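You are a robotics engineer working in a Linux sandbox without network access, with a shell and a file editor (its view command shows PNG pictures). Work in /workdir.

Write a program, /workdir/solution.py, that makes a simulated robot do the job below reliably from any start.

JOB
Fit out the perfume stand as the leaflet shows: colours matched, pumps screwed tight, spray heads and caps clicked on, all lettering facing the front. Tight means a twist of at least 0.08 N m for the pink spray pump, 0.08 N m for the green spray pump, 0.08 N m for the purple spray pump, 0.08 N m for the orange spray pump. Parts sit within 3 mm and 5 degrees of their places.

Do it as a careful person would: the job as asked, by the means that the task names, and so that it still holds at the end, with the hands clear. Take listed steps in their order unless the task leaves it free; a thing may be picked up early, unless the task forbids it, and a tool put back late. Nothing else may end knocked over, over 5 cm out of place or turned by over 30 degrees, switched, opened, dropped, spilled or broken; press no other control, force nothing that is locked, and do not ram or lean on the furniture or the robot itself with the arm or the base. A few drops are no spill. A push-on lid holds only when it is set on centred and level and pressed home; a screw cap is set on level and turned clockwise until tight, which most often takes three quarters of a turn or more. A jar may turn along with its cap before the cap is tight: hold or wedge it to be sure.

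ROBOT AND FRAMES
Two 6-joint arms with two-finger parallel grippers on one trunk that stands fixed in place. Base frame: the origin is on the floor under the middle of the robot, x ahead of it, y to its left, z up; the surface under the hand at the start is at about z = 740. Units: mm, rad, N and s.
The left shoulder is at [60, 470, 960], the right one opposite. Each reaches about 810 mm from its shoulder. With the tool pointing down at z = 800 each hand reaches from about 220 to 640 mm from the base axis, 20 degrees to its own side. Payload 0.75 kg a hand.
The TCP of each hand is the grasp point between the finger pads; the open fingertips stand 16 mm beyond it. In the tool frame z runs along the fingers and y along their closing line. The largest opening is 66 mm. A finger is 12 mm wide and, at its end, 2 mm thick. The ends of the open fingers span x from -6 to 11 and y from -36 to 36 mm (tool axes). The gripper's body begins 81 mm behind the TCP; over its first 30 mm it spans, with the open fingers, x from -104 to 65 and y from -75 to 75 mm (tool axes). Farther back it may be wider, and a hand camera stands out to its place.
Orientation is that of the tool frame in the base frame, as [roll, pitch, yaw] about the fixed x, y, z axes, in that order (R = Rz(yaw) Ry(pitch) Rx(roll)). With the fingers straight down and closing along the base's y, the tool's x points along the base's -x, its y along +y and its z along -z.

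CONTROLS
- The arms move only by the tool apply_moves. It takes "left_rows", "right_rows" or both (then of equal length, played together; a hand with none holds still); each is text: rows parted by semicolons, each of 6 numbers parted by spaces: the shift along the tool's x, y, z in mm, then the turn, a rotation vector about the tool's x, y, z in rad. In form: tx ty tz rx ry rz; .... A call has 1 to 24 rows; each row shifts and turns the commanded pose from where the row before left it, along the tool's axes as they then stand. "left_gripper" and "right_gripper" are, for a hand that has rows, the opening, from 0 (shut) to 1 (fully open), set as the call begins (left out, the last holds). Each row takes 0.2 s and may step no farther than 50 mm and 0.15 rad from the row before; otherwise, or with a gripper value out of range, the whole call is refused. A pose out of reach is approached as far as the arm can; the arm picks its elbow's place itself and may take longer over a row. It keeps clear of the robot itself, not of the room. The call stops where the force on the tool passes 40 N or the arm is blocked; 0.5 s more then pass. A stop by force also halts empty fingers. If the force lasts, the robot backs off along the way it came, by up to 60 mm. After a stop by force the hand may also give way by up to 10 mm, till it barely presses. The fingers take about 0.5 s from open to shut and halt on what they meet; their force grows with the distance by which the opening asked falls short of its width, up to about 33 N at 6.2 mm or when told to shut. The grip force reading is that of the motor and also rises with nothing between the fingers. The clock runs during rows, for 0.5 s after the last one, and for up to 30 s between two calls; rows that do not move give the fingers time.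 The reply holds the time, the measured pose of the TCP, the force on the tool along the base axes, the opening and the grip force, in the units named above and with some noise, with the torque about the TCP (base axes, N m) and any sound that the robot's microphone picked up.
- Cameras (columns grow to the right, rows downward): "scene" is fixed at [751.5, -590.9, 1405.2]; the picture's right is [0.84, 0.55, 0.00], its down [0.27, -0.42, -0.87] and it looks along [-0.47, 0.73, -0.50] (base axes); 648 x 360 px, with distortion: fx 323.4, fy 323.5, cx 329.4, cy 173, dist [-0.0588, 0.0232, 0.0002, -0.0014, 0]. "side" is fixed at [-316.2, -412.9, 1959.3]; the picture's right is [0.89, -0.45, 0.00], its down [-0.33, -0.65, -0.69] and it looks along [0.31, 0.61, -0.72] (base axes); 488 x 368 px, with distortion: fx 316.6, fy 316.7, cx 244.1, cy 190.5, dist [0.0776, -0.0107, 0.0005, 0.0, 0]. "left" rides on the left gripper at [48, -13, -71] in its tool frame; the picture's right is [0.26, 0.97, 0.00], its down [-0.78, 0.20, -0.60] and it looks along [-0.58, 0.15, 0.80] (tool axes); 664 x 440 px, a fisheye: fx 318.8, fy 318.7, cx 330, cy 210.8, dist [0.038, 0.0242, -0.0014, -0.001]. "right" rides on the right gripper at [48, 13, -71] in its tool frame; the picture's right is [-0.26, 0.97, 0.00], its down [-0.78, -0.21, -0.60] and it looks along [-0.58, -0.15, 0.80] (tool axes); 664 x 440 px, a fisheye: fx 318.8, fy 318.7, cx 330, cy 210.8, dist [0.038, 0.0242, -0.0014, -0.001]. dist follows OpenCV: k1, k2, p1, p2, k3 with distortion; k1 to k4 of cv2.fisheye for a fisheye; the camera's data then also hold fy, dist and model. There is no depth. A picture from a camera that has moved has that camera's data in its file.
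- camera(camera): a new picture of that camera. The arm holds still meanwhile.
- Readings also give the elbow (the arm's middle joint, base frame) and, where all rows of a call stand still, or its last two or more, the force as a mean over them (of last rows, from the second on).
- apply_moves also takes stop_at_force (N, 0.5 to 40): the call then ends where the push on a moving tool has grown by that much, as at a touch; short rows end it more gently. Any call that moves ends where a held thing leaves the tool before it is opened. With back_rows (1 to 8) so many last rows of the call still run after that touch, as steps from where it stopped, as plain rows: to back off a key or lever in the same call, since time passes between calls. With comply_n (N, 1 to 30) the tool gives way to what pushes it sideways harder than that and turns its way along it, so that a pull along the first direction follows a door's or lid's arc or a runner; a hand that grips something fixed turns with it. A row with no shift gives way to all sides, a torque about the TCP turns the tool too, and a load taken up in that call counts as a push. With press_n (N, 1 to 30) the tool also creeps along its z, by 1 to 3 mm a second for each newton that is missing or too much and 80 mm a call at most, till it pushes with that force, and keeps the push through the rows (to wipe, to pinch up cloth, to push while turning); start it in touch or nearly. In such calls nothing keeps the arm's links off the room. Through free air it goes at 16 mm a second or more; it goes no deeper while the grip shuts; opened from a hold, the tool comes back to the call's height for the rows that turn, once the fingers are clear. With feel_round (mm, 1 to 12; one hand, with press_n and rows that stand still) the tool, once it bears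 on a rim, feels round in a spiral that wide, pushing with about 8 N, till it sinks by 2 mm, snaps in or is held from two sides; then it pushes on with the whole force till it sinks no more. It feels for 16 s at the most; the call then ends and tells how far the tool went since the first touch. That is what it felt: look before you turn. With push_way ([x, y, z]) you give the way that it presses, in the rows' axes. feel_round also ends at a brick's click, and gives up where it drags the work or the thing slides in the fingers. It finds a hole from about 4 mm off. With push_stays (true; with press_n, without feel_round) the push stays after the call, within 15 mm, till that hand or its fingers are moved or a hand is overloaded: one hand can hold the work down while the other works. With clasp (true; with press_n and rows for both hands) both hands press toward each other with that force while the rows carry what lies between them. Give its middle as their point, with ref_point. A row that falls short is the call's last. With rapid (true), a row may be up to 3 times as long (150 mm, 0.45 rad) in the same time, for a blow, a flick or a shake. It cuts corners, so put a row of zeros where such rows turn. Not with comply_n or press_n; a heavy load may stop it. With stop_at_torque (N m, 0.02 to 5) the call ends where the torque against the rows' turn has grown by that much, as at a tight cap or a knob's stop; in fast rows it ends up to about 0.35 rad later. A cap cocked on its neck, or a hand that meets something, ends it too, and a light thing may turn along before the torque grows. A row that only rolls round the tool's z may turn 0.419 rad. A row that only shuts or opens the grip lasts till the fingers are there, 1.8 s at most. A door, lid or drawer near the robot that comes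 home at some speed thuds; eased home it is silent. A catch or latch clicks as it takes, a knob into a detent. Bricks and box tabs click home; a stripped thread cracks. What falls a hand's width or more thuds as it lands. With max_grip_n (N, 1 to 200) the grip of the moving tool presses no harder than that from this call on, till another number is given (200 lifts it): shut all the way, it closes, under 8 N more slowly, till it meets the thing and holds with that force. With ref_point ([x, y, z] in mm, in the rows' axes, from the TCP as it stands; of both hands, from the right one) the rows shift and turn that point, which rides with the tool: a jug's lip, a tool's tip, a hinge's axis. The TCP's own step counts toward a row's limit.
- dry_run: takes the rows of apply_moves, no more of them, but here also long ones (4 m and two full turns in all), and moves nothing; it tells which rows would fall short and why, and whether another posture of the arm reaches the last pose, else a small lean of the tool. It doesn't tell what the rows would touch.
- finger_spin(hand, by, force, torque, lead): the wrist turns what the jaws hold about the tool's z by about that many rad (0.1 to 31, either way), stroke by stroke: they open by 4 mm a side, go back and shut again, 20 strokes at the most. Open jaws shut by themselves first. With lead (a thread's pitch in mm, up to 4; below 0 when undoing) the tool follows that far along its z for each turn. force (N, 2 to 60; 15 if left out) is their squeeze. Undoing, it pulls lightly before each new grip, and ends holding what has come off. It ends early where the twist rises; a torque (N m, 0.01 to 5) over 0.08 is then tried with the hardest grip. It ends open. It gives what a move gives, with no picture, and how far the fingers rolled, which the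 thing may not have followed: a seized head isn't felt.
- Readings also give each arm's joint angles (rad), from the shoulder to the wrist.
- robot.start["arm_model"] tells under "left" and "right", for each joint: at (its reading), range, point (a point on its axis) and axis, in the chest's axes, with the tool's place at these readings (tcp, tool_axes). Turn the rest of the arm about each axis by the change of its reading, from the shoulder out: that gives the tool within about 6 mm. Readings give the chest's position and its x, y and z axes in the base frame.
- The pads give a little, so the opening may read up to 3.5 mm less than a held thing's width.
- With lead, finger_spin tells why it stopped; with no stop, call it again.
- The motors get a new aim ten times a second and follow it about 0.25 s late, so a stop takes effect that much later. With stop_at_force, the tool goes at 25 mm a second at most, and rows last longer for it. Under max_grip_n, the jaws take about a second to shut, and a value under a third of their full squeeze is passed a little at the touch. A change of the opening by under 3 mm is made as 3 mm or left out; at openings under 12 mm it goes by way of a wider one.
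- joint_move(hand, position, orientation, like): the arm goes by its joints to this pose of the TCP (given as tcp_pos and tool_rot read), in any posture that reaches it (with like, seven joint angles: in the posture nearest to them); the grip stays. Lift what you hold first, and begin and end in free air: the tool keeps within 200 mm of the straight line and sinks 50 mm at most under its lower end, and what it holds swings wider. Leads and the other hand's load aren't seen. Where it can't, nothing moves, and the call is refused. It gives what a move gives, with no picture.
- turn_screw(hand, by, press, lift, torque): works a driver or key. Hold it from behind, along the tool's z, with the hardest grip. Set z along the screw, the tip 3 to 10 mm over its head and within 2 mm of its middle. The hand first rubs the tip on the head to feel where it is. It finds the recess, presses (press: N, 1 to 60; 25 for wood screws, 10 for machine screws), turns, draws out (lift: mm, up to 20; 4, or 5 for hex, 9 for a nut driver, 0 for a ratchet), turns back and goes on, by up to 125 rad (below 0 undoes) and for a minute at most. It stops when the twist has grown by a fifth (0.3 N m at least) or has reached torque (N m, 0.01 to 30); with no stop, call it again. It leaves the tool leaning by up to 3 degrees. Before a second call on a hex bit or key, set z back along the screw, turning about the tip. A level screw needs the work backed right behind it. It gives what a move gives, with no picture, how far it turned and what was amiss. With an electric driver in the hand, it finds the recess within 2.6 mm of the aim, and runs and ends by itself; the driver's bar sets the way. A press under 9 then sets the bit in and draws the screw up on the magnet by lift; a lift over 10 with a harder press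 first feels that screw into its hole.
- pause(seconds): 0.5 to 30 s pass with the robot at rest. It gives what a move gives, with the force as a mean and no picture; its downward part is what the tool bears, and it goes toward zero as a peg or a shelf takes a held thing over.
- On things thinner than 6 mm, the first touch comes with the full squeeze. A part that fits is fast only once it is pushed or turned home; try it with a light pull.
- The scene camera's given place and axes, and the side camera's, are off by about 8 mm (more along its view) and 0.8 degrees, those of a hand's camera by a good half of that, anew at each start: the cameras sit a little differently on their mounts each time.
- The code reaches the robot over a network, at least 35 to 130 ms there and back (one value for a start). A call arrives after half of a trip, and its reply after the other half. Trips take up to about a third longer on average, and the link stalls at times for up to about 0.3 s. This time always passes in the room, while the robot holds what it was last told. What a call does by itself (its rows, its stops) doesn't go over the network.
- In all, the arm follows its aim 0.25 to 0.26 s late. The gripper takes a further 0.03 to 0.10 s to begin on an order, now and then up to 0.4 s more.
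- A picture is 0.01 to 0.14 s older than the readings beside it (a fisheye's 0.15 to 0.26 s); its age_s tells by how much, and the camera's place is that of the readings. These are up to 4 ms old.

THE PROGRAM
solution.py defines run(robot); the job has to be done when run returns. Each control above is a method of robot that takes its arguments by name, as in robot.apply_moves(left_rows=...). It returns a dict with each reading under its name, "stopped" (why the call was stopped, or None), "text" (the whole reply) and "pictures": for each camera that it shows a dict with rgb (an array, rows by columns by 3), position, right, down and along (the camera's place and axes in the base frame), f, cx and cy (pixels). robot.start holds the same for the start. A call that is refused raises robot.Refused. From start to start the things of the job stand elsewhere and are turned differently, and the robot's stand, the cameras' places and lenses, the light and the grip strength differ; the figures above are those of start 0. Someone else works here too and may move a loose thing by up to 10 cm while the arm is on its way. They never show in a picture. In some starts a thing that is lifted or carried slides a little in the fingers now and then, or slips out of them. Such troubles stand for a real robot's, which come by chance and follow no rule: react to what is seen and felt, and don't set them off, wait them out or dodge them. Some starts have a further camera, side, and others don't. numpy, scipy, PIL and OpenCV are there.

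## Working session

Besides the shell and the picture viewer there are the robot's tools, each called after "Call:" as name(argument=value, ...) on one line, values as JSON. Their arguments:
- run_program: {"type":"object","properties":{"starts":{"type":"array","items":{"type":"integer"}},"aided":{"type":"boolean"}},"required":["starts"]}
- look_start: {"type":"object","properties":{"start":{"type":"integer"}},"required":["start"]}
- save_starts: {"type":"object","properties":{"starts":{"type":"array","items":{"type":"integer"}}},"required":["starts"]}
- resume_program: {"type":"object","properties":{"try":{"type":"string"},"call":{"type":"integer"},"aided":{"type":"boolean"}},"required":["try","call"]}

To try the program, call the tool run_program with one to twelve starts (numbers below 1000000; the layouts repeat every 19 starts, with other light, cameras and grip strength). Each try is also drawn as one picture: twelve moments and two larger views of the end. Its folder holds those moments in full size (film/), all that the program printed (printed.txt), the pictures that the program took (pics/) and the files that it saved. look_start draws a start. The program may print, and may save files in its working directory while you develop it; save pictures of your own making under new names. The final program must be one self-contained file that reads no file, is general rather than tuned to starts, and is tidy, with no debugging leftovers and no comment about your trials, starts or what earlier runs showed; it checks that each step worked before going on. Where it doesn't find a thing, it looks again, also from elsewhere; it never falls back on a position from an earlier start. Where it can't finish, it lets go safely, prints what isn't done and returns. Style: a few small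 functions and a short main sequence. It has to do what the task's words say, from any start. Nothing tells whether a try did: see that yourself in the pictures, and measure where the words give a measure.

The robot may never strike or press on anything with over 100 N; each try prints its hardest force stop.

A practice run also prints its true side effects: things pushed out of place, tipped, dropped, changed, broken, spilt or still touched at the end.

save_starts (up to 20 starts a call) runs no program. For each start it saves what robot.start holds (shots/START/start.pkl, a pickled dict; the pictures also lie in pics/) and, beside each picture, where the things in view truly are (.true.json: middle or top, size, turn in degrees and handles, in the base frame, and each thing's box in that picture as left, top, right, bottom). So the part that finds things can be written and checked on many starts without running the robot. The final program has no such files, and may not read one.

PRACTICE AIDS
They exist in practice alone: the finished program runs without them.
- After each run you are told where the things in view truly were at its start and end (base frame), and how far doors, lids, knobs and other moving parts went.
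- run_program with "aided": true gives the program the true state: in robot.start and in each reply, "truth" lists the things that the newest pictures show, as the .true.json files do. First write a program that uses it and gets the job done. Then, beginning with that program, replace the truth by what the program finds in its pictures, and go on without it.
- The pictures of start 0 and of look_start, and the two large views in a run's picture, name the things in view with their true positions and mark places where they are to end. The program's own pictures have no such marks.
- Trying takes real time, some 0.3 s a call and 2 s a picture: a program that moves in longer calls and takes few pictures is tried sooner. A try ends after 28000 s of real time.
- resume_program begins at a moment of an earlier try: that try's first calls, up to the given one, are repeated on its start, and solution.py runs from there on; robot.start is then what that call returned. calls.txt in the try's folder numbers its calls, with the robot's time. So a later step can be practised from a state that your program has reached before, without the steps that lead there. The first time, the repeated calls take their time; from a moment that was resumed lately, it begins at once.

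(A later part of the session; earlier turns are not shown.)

```bash
cd /workdir && cat src/a_geom.py src/b_arm.py
```

```text
"""Fits out the perfume stand: bottles, pumps, spray heads, caps and the name plate."""
import collections
import copy
import itertools

import cv2
import numpy as np
from scipy.spatial.transform import Rotation

inv, norm, rad = np.linalg.inv, np.linalg.norm, np.radians
X, Y, Z = np.eye(3)


# ---------------------------------------------------------------- geometry

def frame(turn=(0, 0, 0), at=(0, 0, 0)):
    """A 4 x 4 pose from a rotation (vector or matrix) and a position."""
    turn, pose = np.asarray(turn, float), np.eye(4)
    pose[:3, :3] = turn if turn.ndim == 2 else cv2.Rodrigues(turn)[0]
    pose[:3, 3] = at
    return pose


def shift(x=0, y=0, z=0):
    return frame(at=(x, y, z))


def turn_of(pose):
    return Rotation.from_matrix(pose[:3, :3]).as_rotvec()


def carry(pose, points):
    return np.asarray(points, float) @ pose[:3, :3].T + pose[:3, 3]


def unit(v):
    return v / (norm(v, axis=-1, keepdims=True) + 1e-12)


def wrap(angle):
    return (angle + np.pi) % (2 * np.pi) - np.pi


def yaw_of(pose):
    return np.arctan2(pose[1, 0], pose[0, 0])


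def between(a, b, share):
    """The pose that lies this share of the way from a to b."""
    pose = a @ frame(share * turn_of(inv(a) @ b))
    pose[:3, 3] = a[:3, 3] + share * (b[:3, 3] - a[:3, 3])
    return pose


# ---------------------------------------------------------------- arm kinematics

UPPER, CRANK, FOREARM, HAND = 300.0, 59.55, 300.0, 199.8
LOWEST = np.array([-2.9, -1.7, 0.3, -2.9, 0.2, -2.95])
HIGHEST = np.array([2.9, 1.17, 3.0, 2.9, 2.12, 2.95])


def forward(shoulder, q):
    return (frame(q[0] * Z, shoulder) @ frame(q[1] * Y) @ frame(q[2] * Y, (CRANK, 0, UPPER))
            @ frame(q[3] * Z) @ frame(q[4] * Y, (0, 0, FOREARM)) @ frame(q[5] * Z) @ shift(z=HAND))


def inverse(shoulder, poses):
    """Joint angles (elbow up, wrist bent down) for one or many tool poses; NaN where out of reach."""
    axes = poses[..., :3, :3]
    x, y, z = np.moveaxis(poses[..., :3, 3] - HAND * axes[..., 2] - shoulder, -1, 0)
    out, link, crank = np.hypot(x, y), np.hypot(UPPER, CRANK), np.arctan2(CRANK, UPPER)
    with np.errstate(invalid='ignore'):
        bend = np.arccos((out ** 2 + z ** 2 - link ** 2 - FOREARM ** 2) / (2 * link * FOREARM))
    waist = np.arctan2(y, x)
    lean = np.arctan2(out, z) - np.arctan2(FOREARM * np.sin(bend), link + FOREARM * np.cos(bend))
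    cw, sw, cp, sp = np.cos(waist), np.sin(waist), np.cos(lean + bend), np.sin(lean + bend)
    forearm = np.stack([np.stack([cw * cp, sw * cp, -sp], -1), np.stack([-sw, cw, 0 * cw], -1),
                        np.stack([cw * sp, sw * sp, cp], -1)], -2)
    w = forearm @ axes
    return np.stack([waist, lean - crank, bend + crank, np.arctan2(w[..., 1, 2], w[..., 0, 2]),
                     np.arccos(np.clip(w[..., 2, 2], -1, 1)), np.arctan2(w[..., 2, 1], -w[..., 2, 0])], -1)


# ---------------------------------------------------------------- one arm

OPEN = 66.0
FRICTION = np.array([3.0, 18.5, 8.0, 4.0, 4.5, 4.0]) / 1000
STIFFNESS = np.array([43, 265, 227, 78, 37, 10.4]) * 1000
STILL = '0 0 0 0 0 0'


class Trouble(Exception):
    """A step did not work out."""


class NoWay(Trouble):
    """No free path was found, and nothing has moved."""


class Blocked(Trouble):
    """The hand was kept from a place."""


def within_limits(q, margin=0.0):
    return ((q > LOWEST + margin) & (q < HIGHEST - margin)).all(-1)


def read_pose(reply, side):
    return frame(Rotation.from_euler('xyz', reply[side + '_tool_rot']).as_matrix(), reply[side + '_tcp_pos'])


def joint_path(stops):
    """Joint angles, one set for each row, that lead through the stops."""
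    path = []
    for start, end in zip(stops, stops[1:]):
        count = int(np.ceil(max(abs(end - start) / [0.07, 0.06, 0.08, 0.12, 0.12, 0.13]) - 1e-6))
        path += [start + (end - start) * (i + 1) / count for i in range(count)]
    return np.array(path or stops[-1:])


class Arm:
    """Moves a hand in true coordinates. Its errors are those of the joints, the base, the camera and the lens."""

    def __init__(self, robot, side):
        start = robot.start
        self.robot, self.side, self.sign = robot, side, 1 if side == 'left' else -1
        self.shoulder = np.add(start['chest position'], start['arm_model'][side]['point'][1])
        picture = start['pictures'][side]
        axes = Rotation.from_matrix(np.column_stack([picture[k] for k in ('right', 'down', 'along')]))
        self.drawn_mount = inv(read_pose(start, side)) @ frame(axes.as_matrix(), picture['position'])
        self.errors, self.white = np.zeros(16), np.ones(3)
        self.note(start)
        self.aim, self.slack = self.joints, np.zeros(6)

    def note(self, reply):
        self.reply = reply
        self.joints = inverse(self.shoulder, read_pose(reply, self.side))
        self.opening = reply[self.side + '_opening']

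    def tool(self, joints=None, errors=None):
        errors = self.errors if errors is None else errors
        return forward(self.shoulder + errors[6:9], (self.joints if joints is None else joints) + errors[:6])

    def mount(self, errors=None):
        errors = self.errors if errors is None else errors
        return self.drawn_mount @ frame(errors[12:15], errors[9:12])

    def solve(self, poses):
        return inverse(self.shoulder + self.errors[6:9], poses) - self.errors[:6]

    def reaches(self, poses, margin=0.0):
        return within_limits(self.solve(poses), margin)

    def lag(self, joints):
        """How far each joint's aim must lead it to overcome friction, and the sag under gravity."""
        spread = (norm(carry(self.tool(joints), -100 * Z)[:2] - self.shoulder[:2]) - 450) / 100
        shoulder = np.eye(6)[1] * spread / 1000
        return FRICTION + 3.4 * shoulder, -4.5 * shoulder

    def preload(self, joints, force):
        """How far each joint's aim must lead it for the fingertips to push down with this force."""
        heights = [carry(self.tool(joints + 1e-4 * nudge), 10 * Z)[2] for nudge in np.eye(7, 6)]
        return force * (heights[6] - np.array(heights[:6])) / 1e-4 / STIFFNESS

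    def send(self, aims, rest=0, **options):
        """Sets the joints' aims one after the other, as rows."""
        pose, rows = forward(self.shoulder, self.aim), []
        for self.aim in aims:
            goal = forward(self.shoulder, self.aim)
            count = int(max(norm(goal[:3, 3] - pose[:3, 3]) / 48, norm(turn_of(inv(pose) @ goal)) / 0.145)) + 1
            for left in range(count, 0, -1):
                step = inv(pose) @ between(pose, goal, 1 / left)
                rows.append(' '.join('%.5f' % v for v in (*step[:3, 3], *turn_of(step))))
                pose = pose @ step
        rows += [STILL] * rest
        for first in range(0, len(rows), 24):
            self.note(self.robot.apply_moves(**{self.side + '_rows': ';'.join(rows[first:first + 24])}, **options))
            if self.reply['stopped']:
                self.aim, self.slack = self.joints, np.zeros(6)
                break
        return self.reply['stopped']

    def lead(self, path):
        """The aims that take the joints along a path against their friction."""
        last, aims = self.joints, []
        for q in path:
            moves = abs(q - last) > 0.0008
            self.slack, last = np.where(moves, np.sign(q - last), self.slack), np.where(moves, q, last)
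            band, sag = self.lag(q)
            aims.append(last + sag + self.slack * band)
        return aims

    def follow(self, path, rest=0, **options):
        """Runs through joint angles in free air, and learns from where the joints come to rest."""
        begin = self.joints
        if self.send(self.lead(path), rest, **options):
            raise Trouble('the %s arm was stopped on its way' % self.side)
        band, sag = self.lag(self.joints)
        stuck = abs(self.joints - begin) < 0.002
        self.slack = np.where(stuck, np.clip((self.aim - self.joints - sag) / band, -1, 1), self.slack)
        self.aim = self.joints + sag + self.slack * band

    def straight(self, goal, step):
        here = self.tool()
        count = int(max(norm(goal[:3, 3] - here[:3, 3]) / step, norm(turn_of(inv(here) @ goal)) / 0.1)) + 1
        path = self.solve(np.array([between(here, goal, (i + 1) / count) for i in range(count)]))
        if not within_limits(path, -0.06).all():
            raise Trouble('the %s hand cannot reach there' % self.side)
        return path

    def line(self, goal, step=15.0, **options):
        self.follow(self.straight(goal, step), **options)

    def miss(self, goal, point, joints=None):
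        """How far a point of the tool is from its goal in x and y, and the tool's turn about the vertical."""
        tool = self.tool(joints)
        return np.r_[(carry(goal, point) - carry(tool, point))[:2], 40 * turn_of(goal @ inv(tool))[2]]

    def trim(self, goal, point, tolerance):
        """Bends only the wrist, which has little friction, until a point of the tool is over its goal."""
        for _ in range(4):
            miss = self.miss(goal, point)
            if norm(miss) < tolerance or norm(miss) > 8:
                break
            slopes = np.array([miss - self.miss(goal, point, self.joints + 1e-4 * nudge) for nudge in np.eye(6)[3:]]) / 1e-4
            self.follow([self.joints + np.r_[0, 0, 0, np.linalg.solve(slopes @ slopes.T + 20 * np.eye(3), slopes @ miss)]])
        if norm(self.miss(goal, point)) > 2:
            raise Blocked('the %s hand did not get to its place' % self.side)

    def descend(self, goal, point, tolerance, last=6.0):
        """Comes straight down to a pose. The last stretch is exact, since no large joint reverses in it."""
        self.line(shift(z=last) @ goal, 10)
        self.trim(goal, point, 1.5)
        self.line(goal, 3)
        self.trim(goal, point, tolerance)

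    def push(self, goal, force, step=3.0):
        """Goes down towards a pose and ends with a downward force. Gives the height that is left."""
        aims = self.lead(self.straight(shift(z=min(self.tool()[2, 3] - goal[2, 3] - 1, 0)) @ goal, step))
        self.send(aims + [aims[-1] + self.preload(self.joints, share * force)
                          for share in np.linspace(0, 1, int(force / 4) + 2)[1:]], 1)
        return self.tool()[2, 3] - goal[2, 3]

    def relax(self):
        """Takes the load off the joints without moving them."""
        self.slack = np.zeros(6)
        self.send(np.linspace(self.aim, self.joints + self.lag(self.joints)[1], 3)[1:])

    def grip(self, width, rest=3, **options):
        self.send([], rest, **{self.side + '_gripper': min(width / OPEN, 1)}, **options)
```

```bash
cd /workdir && cat exp/common.py exp/aid.py exp/e5.py
```

```text
import pickle
np.set_printoptions(precision=2, suppress=True, linewidth=200)
DEV = {'views': [], 'log': []}
_view_init = View.__init__
def _init(self, arm, picture=None):
    if picture is None:
        r = arm.robot.camera(camera=arm.side); picture = r['pictures'][arm.side]
        DEV['truth'] = {**DEV.get('truth', {}), **{t['name']: t for t in r.get('truth') or []}}
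    _view_init(self, arm, picture)
    self.index = len(DEV['views'])
    DEV['views'].append(dict(side=arm.side, joints=arm.joints, opening=arm.opening, errors=arm.errors.copy(), tag=DEV.get('tag'), time=arm.reply['time'],
        truth=DEV.get('truth'), picture={**picture, 'rgb': cv2.imencode('.png', picture['rgb'])[1]}))
View.__init__ = _init
def dump(robot):
    DEV['start'] = {k: v for k, v in robot.start.items()}
    pickle.dump(DEV, open('dev.pkl', 'wb'))


HEIGHT = {'bottle': (0, 70), 'pump': (-48, 27), 'head': (0, 14), 'cap': (0, 39), 'plate': (0, 22)}
NAMES = {'bottle': '%s perfume bottle', 'pump': '%s spray pump', 'head': '%s spray head', 'cap': '%s perfume cap', 'plate': 'name plate%.0s'}
def aided_world(bench):
    th = DEV['truth']; tr = th['tester stand']
    G = DEV['G'] = bench.stand @ inv(frame(rad(tr['yaw']) * Z, (*tr['centre'][:2], 770)))
    for (k, c), part in bench.parts.items():
        t = th.get(NAMES[k] % c)
        if t and t['tilt'] < 5: part.pose = G @ frame(rad(t['yaw']) * Z, t['centre']) @ shift(z=-sum(HEIGHT[k]) / 2)
    bench.floor[:] = 748
    p = [bench.parts['pump', c].pose for c in COLOURS]
    bench.fixtures.append(carry(frame(p[0][:3, :3], np.mean([x[:3, 3] for x in p], 0)), block(92, 16, -60, 0)))
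    bench.fixtures.append(carry(bench.parts['plate', 'gold'].pose, block(62, 10, 0, 8)))
    x0 = bench.stand[0, 3] + 180
    for i in range(10): bench.fixtures.append(block(100, 210, 740, 740 + 30 * (i + 1)) + [x0 + 100 + 11 * i, bench.stand[1, 3], 0])

def say(arm, tag, goal=None):
    r = arm.reply; T = arm.tool(); s = arm.side
    extra = [l for l in r['text'].split('\n') if not l.startswith(('time', 'left', 'right', 'chest'))]
    DEV['log'].append(dict(tag=tag, tool=T, goal=goal, aim=arm.aim, joints=arm.joints, side=s, reply={k: v for k, v in r.items() if k not in ('pictures', 'truth')}))
    d = '' if goal is None else '%s %s' % (T[:3, 3] - goal[:3, 3], np.degrees(turn_of(T @ inv(goal))).round(1))
    open('trace.txt', 'a').write('%.0f %s %s F%s M%s o%.1f g%.0f %s %s\n' % (r['time'], tag, d, np.round(r[s + '_contact_force']), r[s + '_wrist_torque'][2], arm.opening, r[s + '_gripper_force'], r['stopped'] or '', ' '.join(extra)))
def note(*a): open('trace.txt', 'a').write(' '.join(map(str, a)) + '\n')
def true_of(part):
    t = DEV['truth'].get(NAMES[part.kind] % part.colour); note('   TRUE', part.name, t and (t['centre'], t['yaw'], t['tilt'], t['foot_top_z']))


def measure(bench, part, views, pieces=None):
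    pose, edges, sd = fit(part_edges(views, part.colour, pieces or part.pieces[:4]), part.pose, [1e-3, 1e-3, 0.05, 3, 3, 2], (12, 8, 5, 3, 2, 2))
    note('   measure', part.name, pose[:3, 3] - part.pose[:3, 3], sd[3:], [(int(e.hits().sum()), int(e.free.sum())) for e in edges])
    part.pose = pose

def carry_to(bench, part, goals):
    hold = HOLDS[part.kind]; grasps = grasps_of(part.kind); room = bench.room(part); opening = hold.width + 2 * hold.spare
    depth = {'pump': 58, 'bottle': 35, 'cap': 15}.get(part.kind, 5)
    index, goal = first_leg(lambda pose: hand_costs(bench.arms, pose @ grasps, room, opening, depth).ravel(), part.pose, goals, [])
    arm, grasp = bench.arms[index // len(grasps)], grasps[index % len(grasps)]
    note('PICK', part.name, arm.side, 'lean', np.degrees(np.arccos(-grasp[2, 2])).round())
    DEV['tag'] = 'pick ' + part.name
    views = bench.look_along(arm, part.pose @ grasp); true_of(part)
    measure(bench, part, views, [(block(60, 1.5, 9, 22), True)] if part.kind == 'plate' else None)
    tool = part.pose @ grasp
    lift = max(20, -float(bench.room().headroom(tool, opening)))
    bench.move(arm, shift(z=lift) @ tool, opening)
    arm.descend(tool, hold.depth * Z, 0.4); say(arm, 'down', tool)
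    arm.grip(0, 6, max_grip_n=hold.force); say(arm, 'shut', tool)
    off = inv(arm.tool()) @ part.pose @ grasp
    bench.held, bench.hold = part, frame(turn_of(off) * [1, 1, 0], off[:3, 3] * [1, 0, 1]) @ inv(grasp)
    lift = max(20, -float(bench.room().headroom(tool, arm.opening, bench.load())))
    arm.line(shift(z=lift) @ arm.tool(), 8); say(arm, 'lifted', shift(z=lift) @ tool)
    DEV['tag'] = 'place ' + part.name
    views = bench.look_along(arm, goal @ inv(bench.hold)); true_of(part)
    DEV['last'] = views
    for view in views:
        T = arm.tool(view.joints)
        pose, edges, sd = fit(part_edges([view], part.colour, part.pieces), T @ bench.hold, [0.02, 0.05, 0.02, 1, 0.4, 1.5], (10, 6, 4, 2, 2), T @ shift(PAD, 0, hold.depth))
        d = inv(T @ shift(PAD, 0, hold.depth)) @ pose @ inv(bench.hold) @ shift(PAD, 0, hold.depth)
        note('   in hand', d[:3, 3], np.degrees(turn_of(d)), sd[3:], [(int(e.hits().sum()), int(e.free.sum())) for e in edges])
        DEV['views'][view.index]['hold'] = inv(T) @ pose
    bench.hold = inv(T) @ pose
    free = [v.past(bench.solids(part) + [carry(arm.tool(v.joints) @ bench.hold, c) for c, _ in part.pieces]) for v in views]
    stand, edges, sd = fit(stand_edges(free), bench.stand, [0.003, 0.003, 0.02, 3, 3, 2], (12, 8, 5, 3, 2, 2))
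    note('   stand', stand[:3, 3] - bench.stand[:3, 3], np.degrees(turn_of(stand @ inv(bench.stand))), sd[3:], [(int(e.hits().sum()), int(e.free.sum())) for e in edges])
    goal = stand @ inv(bench.stand) @ goal
    return arm, goal, stand


def site(bench, arm, part, stand):
    views = [View.__new__(View) for _ in range(0)] or DEV['last']
    held = lambda v: [carry(arm.tool(v.joints) @ bench.hold, c) for c, _ in part.pieces]
    free = [v.past(held(v)) for v in views]
    B0 = stand @ shift(*POCKETS[COLOURS.index(part.colour)] - 20 * Z)
    pieces = [(block(15.9, 15.9, 20, 58.2, 1.3), True)] + {'pump': [(drum(7.5, 58.2, 70, .8), False)], 'head': [(drum(1.9, 78, 87.3, .3), False)], 'cap': []}[part.kind]
    P, ed, sd = fit(part_edges(free, part.colour, pieces), B0, [3e-3, 3e-3, .02, 1, 1, 1], (8, 6, 4, 3, 2, 2))
    note('   site', P[:3, 3] - B0[:3, 3], carry(P, 87 * Z) - carry(B0, 87 * Z), sd[3:], [(int(e.hits().sum()), int(e.free.sum())) for e in ed])
    return P

def above(bench, arm, goal, start, tip):
    tool = goal @ inv(bench.hold)
    bench.move(arm, shift(z=start + 20) @ tool)
    arm.descend(shift(z=start) @ tool, carry(bench.hold, tip), 0.3); say(arm, 'above', tool)
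    return shift(z=tool[2, 3] - arm.tool()[2, 3]) @ arm.tool()

def stages(arm, tool, steps):
    for height, force in steps:
        if height is None: height = arm.tool()[2, 3] - tool[2, 3] - 1
        arm.push(shift(z=height) @ tool, force); say(arm, 'push %.1f %s' % (height, force), tool)
        if 'snap' in arm.reply['text']: break

def release(bench, arm, part):
    part.pose = arm.tool() @ bench.hold
    arm.relax(); hold = HOLDS[part.kind]
    arm.grip(hold.width + 2 * hold.spare); say(arm, 'open'); bench.held = None
    arm.line(shift(z=45) @ arm.tool(), 10)
    DEV['tag'] = 'in ' + part.name; View(arm); true_of(part)

def strokes(bench, pump):
    best = None
    for arm in bench.arms:
        for lean in (0, 5, 10, 15):
            tools = np.array([shift(*pump.pose[:3, 3]) @ frame(-rad(a) * Z, 10.5 * Z) @ frame(rad(180 + lean) * Y) @ shift(z=-10) for a in range(0, 720, 15)])
            q = arm.solve(tools); ok = within_limits(q, 0.03) & arm.reaches(shift(z=35) @ tools, 0.0)
            for i in range(24):
                n = 0
                while n < 23 and ok[i + n] and ok[i + n + 1] and abs(q[i + n + 1] - q[i + n]).max() < 0.7: n += 1
                if best is None or n - lean / 3 > best[0]: best = n - lean / 3, arm, tools[i:i + n + 1], lean
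    return best[1:]

def screw(bench, pump, force, total):
    arm, tools, lean = strokes(bench, pump); note('SCREW', arm.side, lean, len(tools))
    bench.move(arm, shift(z=35) @ tools[0], 30); arm.descend(tools[0], 10 * Z, 0.4); say(arm, 'at pump', tools[0])
    turned = 0
    for f in force:
        arm.grip(0, 5, max_grip_n=f); say(arm, 'shut', tools[0])
        path = arm.solve(tools); path = path - path[0] + arm.joints
        for i in range(1, len(path), 5):
            arm.send(arm.lead(joint_path(np.vstack([arm.joints, path[i:i + 5]]))), 1); turned += 15 * len(path[i:i + 5])
            say(arm, 'turn %d lag %.1f' % (turned, 1000 * (arm.aim - arm.joints)[5]), tools[min(i + 4, len(path) - 1)])
            if turned % 150 < 75 : DEV['tag'] = 'spun'; View(arm); true_of(pump)
            if turned > total: break
        arm.relax(); arm.grip(30)
        if turned > total: break
        arm.follow(joint_path(np.vstack([arm.joints, arm.solve(tools[::-1])])[::3 if lean == 0 else 1].tolist() and np.vstack([arm.joints, arm.solve(tools[::-1])])))
        arm.trim(tools[0], 10 * Z, 0.5); say(arm, 'back', tools[0])
    arm.line(shift(z=35) @ arm.tool(), 10); View(arm); true_of(pump)

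def run(robot):
    bench = Bench(robot)
    DEV['truth'] = {t['name']: t for t in robot.start['truth']}
    try:
        DEV['tag'] = 'survey'
        survey(bench); aided_world(bench)
        DEV['errors'] = [a.errors for a in bench.arms]; DEV['stand'] = bench.stand
        left, right = bench.arms
        if abs(bench.stand[1, 3] + 43) < 15:
            DEV['tag'] = 'finger'
            for heading in (0, 90, 135):
                bench.move(right, down(rad(heading), rad(0), 0, (330, -20, 960)), 10); bench.out = set()
                left.follow(route(left, gaze((330, -20, 1000), 230, rad(-80), rad(50)), bench.room(), 66), 2)
                v = View(left); DEV['views'][v.index]['other'] = right.tool(); DEV['views'][v.index]['other_opening'] = right.opening
                bench.out = {left}; bench.park(left); bench.out = {right}
        colour = 'purple' if abs(wrap(yaw_of(bench.stand) + 1.57)) < 1.5 else 'green'
        pocket = POCKETS[COLOURS.index(colour)]
        bottle = bench.parts['bottle', colour]
        arm, goal, stand = carry_to(bench, bottle, [(bench.stand @ shift(*pocket - 20 * Z), 0)])
        stages(arm, above(bench, arm, goal, 23, 0 * Z), [(14, 0), (0, 3)]); release(bench, arm, bottle)
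        bottle.pose = bench.stand @ shift(*pocket - 20 * Z)
        spins = lambda pose: [(pose @ frame(rad(a) * Z), 0) for a in range(0, 360, 15)]
        pump = bench.parts['pump', colour]
        arm, goal, stand = carry_to(bench, pump, spins(bottle.pose @ shift(z=63)))
        goal[:3, 3] = carry(site(bench, arm, pump, stand), 63 * Z)
        stages(arm, above(bench, arm, goal, 59, -48 * Z), [(48, 0), (12, 0), (0, 2)]); release(bench, arm, pump)
        pump.pose = goal
        screw(bench, pump, (12, 20, 33, 33, 33, 33, 33, 33), 640)
        pump.pose = bottle.pose @ shift(z=60.3)
        head = bench.parts['head', colour]
        arm, goal, stand = carry_to(bench, head, spins(pump.pose @ shift(z=21)))
        goal[:3, 3] = carry(site(bench, arm, head, stand), 81.3 * Z)
        for dx, dy in ((0, 1.6), (1.0, 0), (0, 0)):
            tool = goal @ inv(bench.hold); g = shift(dx, dy) @ tool
            if dy: bench.move(arm, shift(z=28) @ g)
            arm.descend(shift(z=8) @ g, carry(bench.hold, 0 * Z), 0.3); say(arm, 'above', tool)
            g = shift(z=tool[2, 3] - arm.tool()[2, 3]) @ arm.tool()
            stages(arm, g, [(4, 0), (2, 0), (None, 3)]); say(arm, '   rel', tool)
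            if dx or dy: arm.relax(); arm.line(shift(z=22) @ g)
        DEV['tag'] = 'on stem'; View(arm); true_of(head)
        stages(arm, g, [(None, 6), (None, 9), (None, 12), (None, 15), (None, 18), (None, 22)]); release(bench, arm, head)
        bench.park(arm)
    finally:
        DEV.pop('last', 0); dump(robot)
```

Call:
run_program(starts=[12,0,1,4], aided=true)

```text
start 12: the program ran to its end; ended at 381 s after 230 calls; force stops 0; side effects: none; picture: runs/012_start12/film.png
truly, at the start (base frame, mm): tester stand middle [408.0, -43.0, 755.0], turned -103.0 degrees; pink perfume bottle middle [659.0, 238.0, 775.0], turned 107.0 degrees; green perfume bottle middle [415.0, 231.0, 783.0], turned -149.0 degrees; purple perfume bottle middle [476.0, 246.0, 783.0], turned -127.0 degrees; orange perfume bottle middle [355.0, 204.0, 783.0], turned -59.0 degrees; name plate middle [303.0, 200.0, 760.0], turned -94.0 degrees; pink spray pump middle [490.0, -287.0, 791.0], turned -90.0 degrees; pink spray head middle [350.0, -377.0, 755.0], turned -90.0 degrees; pink perfume cap middle [415.0, -332.0, 767.0], turned -90.0 degrees; green spray pump middle [490.0, -377.0, 791.0], turned -90.0 degrees; green spray head middle [336.0, -228.0, 755.0], turned -66.0 degrees; green perfume cap middle [415.0, -287.0, 767.0], turned -90.0 degrees; purple spray pump middle [490.0, -243.0, 791.0], turned -90.0 degrees; purple spray head middle [338.0, -346.0, 755.0], turned -33.0 degrees; purple perfume cap middle [415.0, -377.0, 767.0], turned -90.0 degrees; orange spray pump middle [490.0, -332.0, 791.0], turned -90.0 degrees
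truly, at the end (base frame, mm): tester stand middle [408.0, -43.0, 755.0], turned -103.0 degrees; pink perfume bottle middle [659.0, 238.0, 775.0], turned 107.0 degrees; green perfume bottle middle [415.0, 231.0, 783.0], turned -149.0 degrees; purple perfume bottle middle [412.0, -74.0, 785.0], turned -103.0 degrees; orange perfume bottle middle [355.0, 204.0, 783.0], turned -59.0 degrees; name plate middle [303.0, 200.0, 760.0], turned -94.0 degrees; pink spray pump middle [489.0, -288.0, 791.0], turned -90.0 degrees; pink spray head middle [350.0, -378.0, 755.0], turned -90.0 degrees; pink perfume cap middle [414.0, -333.0, 767.0], turned -90.0 degrees; green spray pump middle [490.0, -378.0, 791.0], turned -90.0 degrees; green spray head middle [335.0, -229.0, 755.0], turned -65.0 degrees; green perfume cap middle [414.0, -288.0, 767.0], turned -90.0 degrees; purple spray pump middle [412.0, -74.0, 798.0], turned 115.0 degrees; purple spray head middle [412.0, -74.0, 835.0], turned -13.0 degrees; purple perfume cap middle [415.0, -378.0, 767.0], turned -90.0 degrees; orange spray pump middle [489.0, -333.0, 791.0], turned -90.0 degrees

start 0: the program crashed; ended at 196 s after 120 calls; force stops 0; side effects: pf mint pump is still touched; picture: runs/012_start0/film.png
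truly, at the start (base frame, mm): tester stand middle [395.0, 93.0, 755.0], turned 110.0 degrees; pink perfume bottle middle [543.0, 400.0, 775.0], turned -121.0 degrees; green perfume bottle middle [356.0, 369.0, 783.0], turned -77.0 degrees; purple perfume bottle middle [480.0, 330.0, 783.0], turned 9.0 degrees; orange perfume bottle middle [368.0, 310.0, 783.0], turned -134.0 degrees; name plate middle [315.0, 358.0, 760.0], turned -91.0 degrees; pink spray pump middle [490.0, -138.0, 791.0], turned -90.0 degrees; pink spray head middle [350.0, -228.0, 755.0], turned -90.0 degrees; pink perfume cap middle [415.0, -183.0, 767.0], turned -90.0 degrees; green spray pump middle [490.0, -228.0, 791.0], turned -90.0 degrees; green spray head middle [350.0, -93.0, 755.0], turned -90.0 degrees; green perfume cap middle [415.0, -138.0, 767.0], turned -90.0 degrees; purple spray pump middle [490.0, -93.0, 791.0], turned -90.0 degrees; purple spray head middle [350.0, -182.0, 755.0], turned -90.0 degrees; purple perfume cap middle [415.0, -228.0, 767.0], turned -90.0 degrees; orange spray pump middle [490.0, -183.0, 791.0], turned -90.0 degrees
truly, at the end (base frame, mm): tester stand middle [395.0, 93.0, 755.0], turned 110.0 degrees; pink perfume bottle middle [543.0, 400.0, 775.0], turned -121.0 degrees; green perfume bottle middle [394.0, 63.0, 785.0], turned 110.0 degrees; purple perfume bottle middle [480.0, 330.0, 783.0], turned 9.0 degrees; orange perfume bottle middle [368.0, 310.0, 783.0], turned -134.0 degrees; name plate middle [315.0, 358.0, 760.0], turned -91.0 degrees; pink spray pump middle [490.0, -138.0, 791.0], turned -90.0 degrees; pink spray head middle [350.0, -228.0, 755.0], turned -90.0 degrees; pink perfume cap middle [415.0, -183.0, 767.0], turned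 -90.0 degrees; green spray pump middle [391.0, 60.0, 874.0], turned -55.0 degrees; green spray head middle [350.0, -93.0, 755.0], turned -90.0 degrees; green perfume cap middle [415.0, -138.0, 767.0], turned -90.0 degrees; purple spray pump middle [490.0, -93.0, 791.0], turned -90.0 degrees; purple spray head middle [350.0, -183.0, 755.0], turned -90.0 degrees; purple perfume cap middle [415.0, -228.0, 767.0], turned -90.0 degrees; orange spray pump middle [490.0, -183.0, 791.0], turned -90.0 degrees
Traceback (most recent call last):
  File "solution.py", line 1024, in run
    stages(arm, above(bench, arm, goal, 59, -48 * Z), [(48, 0), (12, 0), (0, 2)]); release(bench, arm, pump)
                ~~~~~^^^^^^^^^^^^^^^^^^^^^^^^^^^^^^^
  File "solution.py", line 953, in above
    arm.descend(shift(z=start) @ tool, carry(bench.hold, tip), 0.3); say(arm, 'above', tool)
    ~~~~~~~~~~~^^^^^^^^^^^^^^^^^^^^^^^^^^^^^^^^^^^^^^^^^^^^^^^^^^^^
  File "solution.py", line 235, in descend
    self.trim(goal, point, tolerance)
    ~~~~~~~~~^^^^^^^^^^^^^^^^^^^^^^^^
  File "solution.py", line 228, in trim
    raise Blocked('the %s hand did not get to its place' % self.side)
<run_path>.Blocked: the right hand did not get to its place

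start 1: the program ran to its end; ended at 329 s after 218 calls; force stops 0; side effects: none; picture: runs/012_start1/film.png
truly, at the start (base frame, mm): tester stand middle [416.0, 142.0, 755.0], turned -108.0 degrees; pink perfume bottle middle [561.0, 455.0, 775.0], turned 112.0 degrees; green perfume bottle middle [415.0, 447.0, 783.0], turned -123.0 degrees; purple perfume bottle middle [453.0, 357.0, 783.0], turned -132.0 degrees; orange perfume bottle middle [346.0, 313.0, 783.0], turned -26.0 degrees; name plate middle [277.0, 388.0, 760.0], turned -95.0 degrees; pink spray pump middle [440.0, -88.0, 791.0], turned -90.0 degrees; pink spray head middle [300.0, -178.0, 755.0], turned -90.0 degrees; pink perfume cap middle [365.0, -133.0, 767.0], turned -90.0 degrees; green spray pump middle [440.0, -178.0, 791.0], turned -90.0 degrees; green spray head middle [300.0, -43.0, 755.0], turned -90.0 degrees; green perfume cap middle [365.0, -88.0, 767.0], turned -90.0 degrees; purple spray pump middle [440.0, -43.0, 791.0], turned -90.0 degrees; purple spray head middle [300.0, -132.0, 755.0], turned -90.0 degrees; purple perfume cap middle [365.0, -178.0, 767.0], turned -90.0 degrees; orange spray pump middle [440.0, -133.0, 791.0], turned -90.0 degrees
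truly, at the end (base frame, mm): tester stand middle [416.0, 142.0, 755.0], turned -108.0 degrees; pink perfume bottle middle [561.0, 455.0, 775.0], turned 112.0 degrees; green perfume bottle middle [415.0, 447.0, 783.0], turned -123.0 degrees; purple perfume bottle middle [417.0, 111.0, 785.0], turned -108.0 degrees; orange perfume bottle middle [346.0, 313.0, 783.0], turned -26.0 degrees; name plate middle [277.0, 388.0, 760.0], turned -95.0 degrees; pink spray pump middle [438.0, -89.0, 791.0], turned -90.0 degrees; pink spray head middle [299.0, -179.0, 755.0], turned -90.0 degrees; pink perfume cap middle [363.0, -134.0, 767.0], turned -90.0 degrees; green spray pump middle [439.0, -179.0, 791.0], turned -90.0 degrees; green spray head middle [298.0, -44.0, 755.0], turned -90.0 degrees; green perfume cap middle [363.0, -89.0, 767.0], turned -90.0 degrees; purple spray pump middle [417.0, 111.0, 798.0], turned 86.0 degrees; purple spray head middle [417.0, 111.0, 835.0], turned -168.0 degrees; purple perfume cap middle [364.0, -179.0, 767.0], turned -90.0 degrees; orange spray pump middle [438.0, -134.0, 791.0], turned -90.0 degrees

start 4: the program ran to its end; ended at 350 s after 226 calls; force stops 0; side effects: none; picture: runs/012_start4/film.png
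truly, at the start (base frame, mm): tester stand middle [320.0, -74.0, 755.0], turned -90.0 degrees; pink perfume bottle middle [411.0, 70.0, 775.0], turned -166.0 degrees; green perfume bottle middle [344.0, 259.0, 783.0], turned 49.0 degrees; purple perfume bottle middle [397.0, 147.0, 783.0], turned -95.0 degrees; orange perfume bottle middle [298.0, 179.0, 783.0], turned -176.0 degrees; name plate middle [216.0, 220.0, 760.0], turned -98.0 degrees; pink spray pump middle [375.0, -290.0, 791.0], turned -93.0 degrees; pink spray head middle [231.0, -373.0, 755.0], turned -93.0 degrees; pink perfume cap middle [298.0, -331.0, 767.0], turned -93.0 degrees; green spray pump middle [371.0, -380.0, 791.0], turned -93.0 degrees; green spray head middle [237.0, -238.0, 755.0], turned -93.0 degrees; green perfume cap middle [300.0, -286.0, 767.0], turned -93.0 degrees; purple spray pump middle [377.0, -245.0, 791.0], turned -93.0 degrees; purple spray head middle [233.0, -328.0, 755.0], turned -93.0 degrees; purple perfume cap middle [296.0, -376.0, 767.0], turned -93.0 degrees; orange spray pump middle [373.0, -335.0, 791.0], turned -93.0 degrees
truly, at the end (base frame, mm): tester stand middle [320.0, -74.0, 755.0], turned -90.0 degrees; pink perfume bottle middle [411.0, 70.0, 775.0], turned -166.0 degrees; green perfume bottle middle [344.0, 259.0, 783.0], turned 49.0 degrees; purple perfume bottle middle [330.0, -103.0, 785.0], turned -89.0 degrees; orange perfume bottle middle [298.0, 179.0, 783.0], turned -176.0 degrees; pink spray pump middle [375.0, -290.0, 791.0], turned -93.0 degrees; pink spray head middle [231.0, -373.0, 755.0], turned -93.0 degrees; pink perfume cap middle [298.0, -331.0, 767.0], turned -93.0 degrees; green spray pump middle [371.0, -380.0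, 791.0], turned -93.0 degrees; green spray head middle [237.0, -238.0, 755.0], turned -93.0 degrees; green perfume cap middle [300.0, -286.0, 767.0], turned -93.0 degrees; purple spray pump middle [330.0, -103.0, 798.0], turned 128.0 degrees; purple spray head middle [331.0, -103.0, 835.0], turned -120.0 degrees; purple perfume cap middle [296.0, -376.0, 767.0], turned -93.0 degrees; orange spray pump middle [373.0, -335.0, 791.0], turned -93.0 degrees; orange spray head middle [235.0, -283.0, 755.0], turned -93.0 degrees
```

```bash
cd /workdir && cat src/c_view.py src/d_stand.py
```

```text
# ---------------------------------------------------------------- pictures

TABLE, STAND_TOP = 740.0, 770.0
FINGER = np.array([[(x, y, z) for x in xs for y in ys] for xs, ys, z in (
    ((-1.2, 8.5), (-0.2, 2), 15.8), ((-22, 20.5), (5.7, 26.5), -42), ((-26, 29), (6.5, 32), -50),
    ((-26, 30), (7, 35), -62), ((-20, 26), (8, 38), -81))])


def fingers(opening):
    """The corners of both fingers' cross sections, from the tip back, in the tool frame."""
    return (FINGER + opening / 2 * Y) * np.array([[1, 1, 1], [1, -1, 1]])[:, None, None]


def sample(image, pixels):
    flat = pixels.reshape(-1, pixels.shape[-2], 2).astype(np.float32)
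    out = cv2.remap(image, flat[..., 0], flat[..., 1], cv2.INTER_LINEAR)
    return out.reshape(pixels.shape[:-1] + image.shape[2:])


class View:
    """A picture from a hand's camera."""

    def __init__(self, arm, picture=None):
        picture = picture or arm.robot.camera(camera=arm.side)['pictures'][arm.side]
        self.arm, self.joints, self.opening = arm, arm.joints, arm.opening
        self.focal, self.centre = np.array([picture['f'], picture['fy']]), np.array([picture['cx'], picture['cy']])
        self.bend = np.r_[picture['dist'][::-1], 1]
        self.image = cv2.GaussianBlur(picture['rgb'].astype(np.float32), (0, 0), 0.7)
        self.place()

    def place(self):
        """Works out where the camera was and which pixels the fingers leave free."""
        self.eye = self.arm.tool(self.joints) @ self.arm.mount()
        free = np.zeros(self.image.shape[:2], np.uint8)
        free[3:-3, 3:-3] = 1
        for finger in carry(inv(self.arm.mount()), fingers(self.opening)):
            for a, b in zip(finger, finger[1:]):
                sections = [self.lens(a + share * (b - a)) for share in np.linspace(0, 1, 5)]
                for pair in zip(sections, sections[1:]):
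                    cv2.fillConvexPoly(free, cv2.convexHull(np.vstack(pair).round().astype(np.int32)), 0)
        self.free = cv2.erode(free, np.ones((5, 5))).astype(np.float32)

    def paint(self, mask, solids, value, grow=0):
        """Draws convex solids into a mask."""
        for corners in solids:
            seen = carry(inv(self.eye), corners)
            if (seen[:, 2] > 0.2 * norm(seen, axis=1)).all():
                hull = cv2.convexHull((self.lens(seen) * 8).round().astype(np.int32))
                cv2.fillConvexPoly(mask, hull, value, shift=3)
                if grow:
                    cv2.polylines(mask, [hull], True, value, 2 * grow, shift=3)
        return mask

    def past(self, solids):
        """This view without the pixels that the solids cover."""
        view = copy.copy(self)
        view.free = self.paint(self.free.copy(), solids, 0, 3)
        return view

    def lens(self, points, zoom=None):
        off = np.hypot(points[..., 0], points[..., 1]) + 1e-9
        angle = np.minimum(np.arctan2(off, points[..., 2]), 1.6)
        scale = angle * np.polyval(self.bend, angle ** 2) / off * (1 + (self.arm.errors[15] if zoom is None else zoom))
        return points[..., :2] * scale[..., None] * self.focal + self.centre

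    def project(self, points):
        return self.lens(carry(inv(self.eye), points))

    def ray(self, pixels):
        flat = (np.asarray(pixels, float) - self.centre) / self.focal / (1 + self.arm.errors[15])
        angle = size = norm(flat, axis=-1, keepdims=True) + 1e-9
        for _ in range(8):
            angle = size / np.polyval(self.bend, angle ** 2)
        return np.concatenate([flat / size * np.sin(angle), np.cos(angle)], -1) @ self.eye[:3, :3].T

    def from_above(self, grid):
        """The picture and its free pixels at a grid of points."""
        pixels = self.project(grid)
        return sample(self.image, pixels), sample(self.free, pixels) > 0.99


def level_grid(xs, ys, z):
    return np.stack(np.meshgrid(xs, ys, [z], indexing='ij'), -1)[:, :, 0]


def least_squares(residuals, sigma, scale, rounds=3, start=None):
    """Robust Gauss-Newton fit of values expected near zero. Gives the values and their covariance."""
    x = np.zeros(len(sigma)) if start is None else start / sigma
    for _ in range(rounds):
        miss = residuals(x * sigma)
        slope = np.array([residuals((x + 1e-4 * e) * sigma) - miss for e in np.eye(len(x))]) / 1e-4
        change = np.zeros(len(x))
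        for _ in range(4):
            weighted = slope / (1 + ((miss + change @ slope) / scale) ** 2)
            normal = weighted @ slope.T + np.eye(len(x))
            change = -np.linalg.solve(normal, weighted @ miss + x)
        x = x + change
    return x * sigma, inv(normal) * np.outer(sigma, sigma)


class Edges:
    """Where a picture shows the edges on which given points of a model should lie."""

    def __init__(self, view, pose, points, tangents, strength, reach, free=None):
        pixels = view.project(carry(pose, points))
        along = unit(view.project(carry(pose, points + 0.05 * tangents)) - pixels)
        self.view, self.points, self.normals = view, points, along[:, ::-1] * [-1, 1]
        offsets = np.arange(-reach - 2.5, reach + 2.6, 0.5)
        lines = pixels[:, None] + offsets[:, None] * self.normals[:, None]
        profile = sum(sample(view.image, lines + side * along[:, None]) for side in (-1.2, 0, 1.2)) / 3
        power, offsets = strength(profile), offsets[4:-4]
        peaks = np.where((power[:, 1:-1] >= power[:, 2:]) & (power[:, 1:-1] >= power[:, :-2]), power[:, 1:-1], 0)
        best = np.argmax(peaks * np.exp(-0.8 * (offsets[1:-1] / reach) ** 2), 1)
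        a, b, c = (power[np.arange(len(best)), best + i] for i in range(3))
        self.offsets = offsets[best + 1] + 0.25 * np.clip((a - c) / (a - 2 * b + c - 1e-9), -1, 1)
        self.found = pixels + self.offsets[:, None] * self.normals
        self.free = sample(view.free if free is None else free, np.stack([pixels, self.found], 1)).min(1) > 0.99
        self.weights = np.clip((peaks[np.arange(len(best)), best] - 0.04) / 0.12, 0, 1) * self.free

    def misses(self, in_camera, zoom=None):
        return ((self.view.lens(carry(in_camera, self.points), zoom) - self.found) * self.normals).sum(1) * self.weights

    def hits(self):
        return (abs(self.offsets) < 1) & (self.weights > 0.4)


def contrast(profile):
    """The step in brightness and in hue across each place of the profiles, relative to the brightness there."""
    inner, outer = profile[:, 2:-6], profile[:, 6:-2]
    step = (outer - inner) / ((outer + inner).mean(2, keepdims=True) / 2 + 15)
    return step.mean(2), norm(step - step.mean(2, keepdims=True), axis=2)


def any_edge(profile):
    bright, hue = contrast(profile)
    return np.hypot(0.7 * bright, 2 * hue)


def fit(match, pose, sigma, reaches, axes=None):
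    """Moves a model onto its edges. Sigma holds the leeway: turns, then shifts, along the axes of a given pose."""
    axes = shift(*pose[:3, 3]) if axes is None else axes

    def moved(x):
        return axes @ frame(x[:3], x[3:]) @ inv(axes) @ pose

    x, sigma = np.zeros(6), np.array(sigma, float)
    for reach in reaches:
        edges = match(moved(x), reach)
        x, spread = least_squares(lambda x: np.concatenate([e.misses(inv(e.view.eye) @ moved(x)) for e in edges]),
                                  sigma, max(reach / 5, 0.5), 1, x)
    return moved(x), match(moved(x), 2), np.sqrt(np.diag(spread))


# ---------------------------------------------------------------- the stand and the calibration on it

POCKETS = np.array([((i - 1.5) * 57, 11, 0) for i in range(4)])
SLOT = np.array([0, -29, 0])


def segments(corners, counts):
    """Points and tangents along a chain of corners."""
    corners = np.array(corners, float)
    lines = [(a + (b - a) * np.arange(1, n + 1)[:, None] / (n + 1), np.tile(unit(b - a), (n, 1)))
             for a, b, n in zip(corners, corners[1:], counts)]
    return np.concatenate(lines, 1)


def rectangle(centre, x, y, z, counts):
    return segments(centre + np.array([(-x, -y, z), (x, -y, z), (x, y, z), (-x, y, z), (-x, -y, z)]), counts * 2)


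RIM = rectangle(0, 120, 42.5, 0, (40, 14))
HOLES = np.concatenate([rectangle(p, 16.5, 16.5, -1.1, (8, 8)) for p in POCKETS]
                       + [rectangle(SLOT, 60.4, 1.6, -0.6, (24, 1))], 1)


def hole_edge(profile):
    return np.maximum(contrast(profile)[0], 0)


def stand_edges(views):
    return lambda pose, reach: [Edges(view, pose, *lines, strength, reach) for view in views
                                for lines, strength in ((RIM, any_edge), (HOLES, hole_edge))]


def stand_guesses(view, centre, span, yaws):
    """Likely poses of the stand, from its dark holes and its grey top in the picture seen from above."""
    xs, ys = (c + np.arange(-span - 135, span + 136, 3.0) for c in centre[:2])
    image, free = view.from_above(level_grid(xs, ys, STAND_TOP))
    free = free.astype(np.float32)
    light = np.log(image.mean(2) + 10)
    dark = (cv2.GaussianBlur(light * free, (0, 0), 6) / (cv2.GaussianBlur(free, (0, 0), 6) + 1e-3) - light)
    warm = (image[..., 0] - image[..., 2]) / (image.max(2) + 5)
    grey = np.median(warm[free > 0]) - 0.08 - warm if free.any() else warm
    guesses = []
    for yaw in yaws:
        x, y, _ = np.moveaxis(carry(frame(-yaw * Z), level_grid(*[np.arange(-135, 136, 3.0)] * 2, 0)), -1, 0)
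        top = (abs(x) < 120) & (abs(y) < 42.5)
        holes = top & ((abs((x + 114) % 57 - 28.5) < 16.5) & (abs(y - 11) < 16.5) | (abs(x) < 60) & (abs(y + 29) < 3))
        pattern = np.where(holes, 1, top * -holes.sum() / (top & ~holes).sum())
        outline = np.where(top, 1, -2.0 * ((abs(x) < 130) & (abs(y) < 52)))
        score = sum(cv2.matchTemplate(np.clip(seen, -top_value, top_value) * free, wanted.astype(np.float32), cv2.TM_CCORR)
                    for seen, top_value, wanted in ((dark, 0.5, pattern), (2 * grey, 0.1, outline)))
        i, j = np.unravel_index(score.argmax(), score.shape)
        guesses.append((score.max(), frame(yaw * Z, (xs[i + 45], ys[j + 45], STAND_TOP))))
    return [pose for _, pose in sorted(guesses, key=lambda guess: -guess[0])]


def spot_stand(view, near=None):
    """The stand as one picture shows it, with its edges, or None."""
    guesses = (stand_guesses(view, (400, 20), 260, rad(np.arange(0, 360, 6)))[:6] if near is None else
               stand_guesses(view, near[:3, 3], 45, yaw_of(near) + rad(np.arange(-9, 10, 3)))[:2])
    fits = [fit(stand_edges([view]), guess, [0.05] * 3 + [15] * 3, (8, 6, 4, 3, 2, 2)) for guess in guesses]
    pose, (rim, holes), _ = max(fits, key=lambda found: sum(edges.hits().sum() for edges in found[1]))
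    if holes.hits().sum() > max(70, 0.6 * holes.free.sum()) and rim.hits().sum() > max(30, 0.5 * rim.free.sum()):
        return pose, (rim, holes)


def finger_edges(view):
    """The outline of the open fingers, which ties the camera to the tool."""
    outline = segments([(-23.1, 6.04, -45), (-1.16, -0.19, 15.75), (8.5, -0.19, 15.75)], (24, 3))
    outline = np.concatenate([outline, segments([(8.5, 1.99, 15.8), (15.1, 15.4, -16)], [16])], 1)
    points = np.vstack([(outline[0] + view.opening / 2 * Y) * (1, side, 1) for side in (1, -1)])
    tangents = np.vstack([outline[1] * (side, 1, side) for side in (1, -1)])
    tool, everywhere = view.arm.tool(view.joints), np.ones_like(view.free)
    first = Edges(view, tool, points, tangents, any_edge, 2, everywhere)
    shifts = np.array(list(itertools.product(np.arange(-9, 9.1), np.arange(-9, 9.1), np.arange(-16, 16.1, 2))))
    pixels = view.lens(carry(inv(view.arm.mount()), points) + shifts[:, None])
    light = np.log(cv2.GaussianBlur(view.image.mean(2), (0, 0), 1.5) + 10)
    score = abs(sample(light, pixels + 2.5 * first.normals) - sample(light, pixels - 2.5 * first.normals)).clip(0, 0.5).sum(1)
    guess = shift(*view.eye[:3, :3] @ shifts[score.argmax()]) @ tool
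    return fit(lambda pose, reach: [Edges(view, pose, points, tangents, any_edge, reach, everywhere)],
               guess, [0.008] * 3 + [3] * 3, (5, 4, 3, 2))[1][0]


ERROR_SIZES = np.r_[rad([1, 1, 1, 2.5, 2.5, 2.5]), 1, 1, 4, 6, 6, 8, rad([0.6] * 3), 0.006]


def calibrate(arms, stand, stand_marks, finger_marks):
    """Finds the arms' errors and the stand's pose that explain all the edges. Gives that pose."""
    def placed(x):
        return frame((yaw_of(stand) + x[-1]) * Z, (*stand[:2, 3] + x[-3:-1], STAND_TOP))

    def misses(x):
        errors = dict(zip(arms, x[:-3].reshape(len(arms), -1)))
        out = []
        for edges in stand_marks + finger_marks:
            arm = edges.view.arm
            thing = inv(arm.tool(edges.view.joints, errors[arm])) @ placed(x) if edges in stand_marks else np.eye(4)
            out.append(edges.misses(inv(arm.mount(errors[arm])) @ thing, errors[arm][15]))
        return np.concatenate(out) / 2

    sigma = np.r_[np.tile(ERROR_SIZES, len(arms)), 50, 50, 0.3]
    x = np.r_[np.concatenate([arm.errors for arm in arms]), 0, 0, 0]
    for scale in (20, 3, 0.4):
        x = least_squares(misses, sigma, scale, 2, x)[0]
    for arm, errors in zip(arms, x[:-3].reshape(len(arms), -1)):
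        arm.errors = errors
    return placed(x)
```

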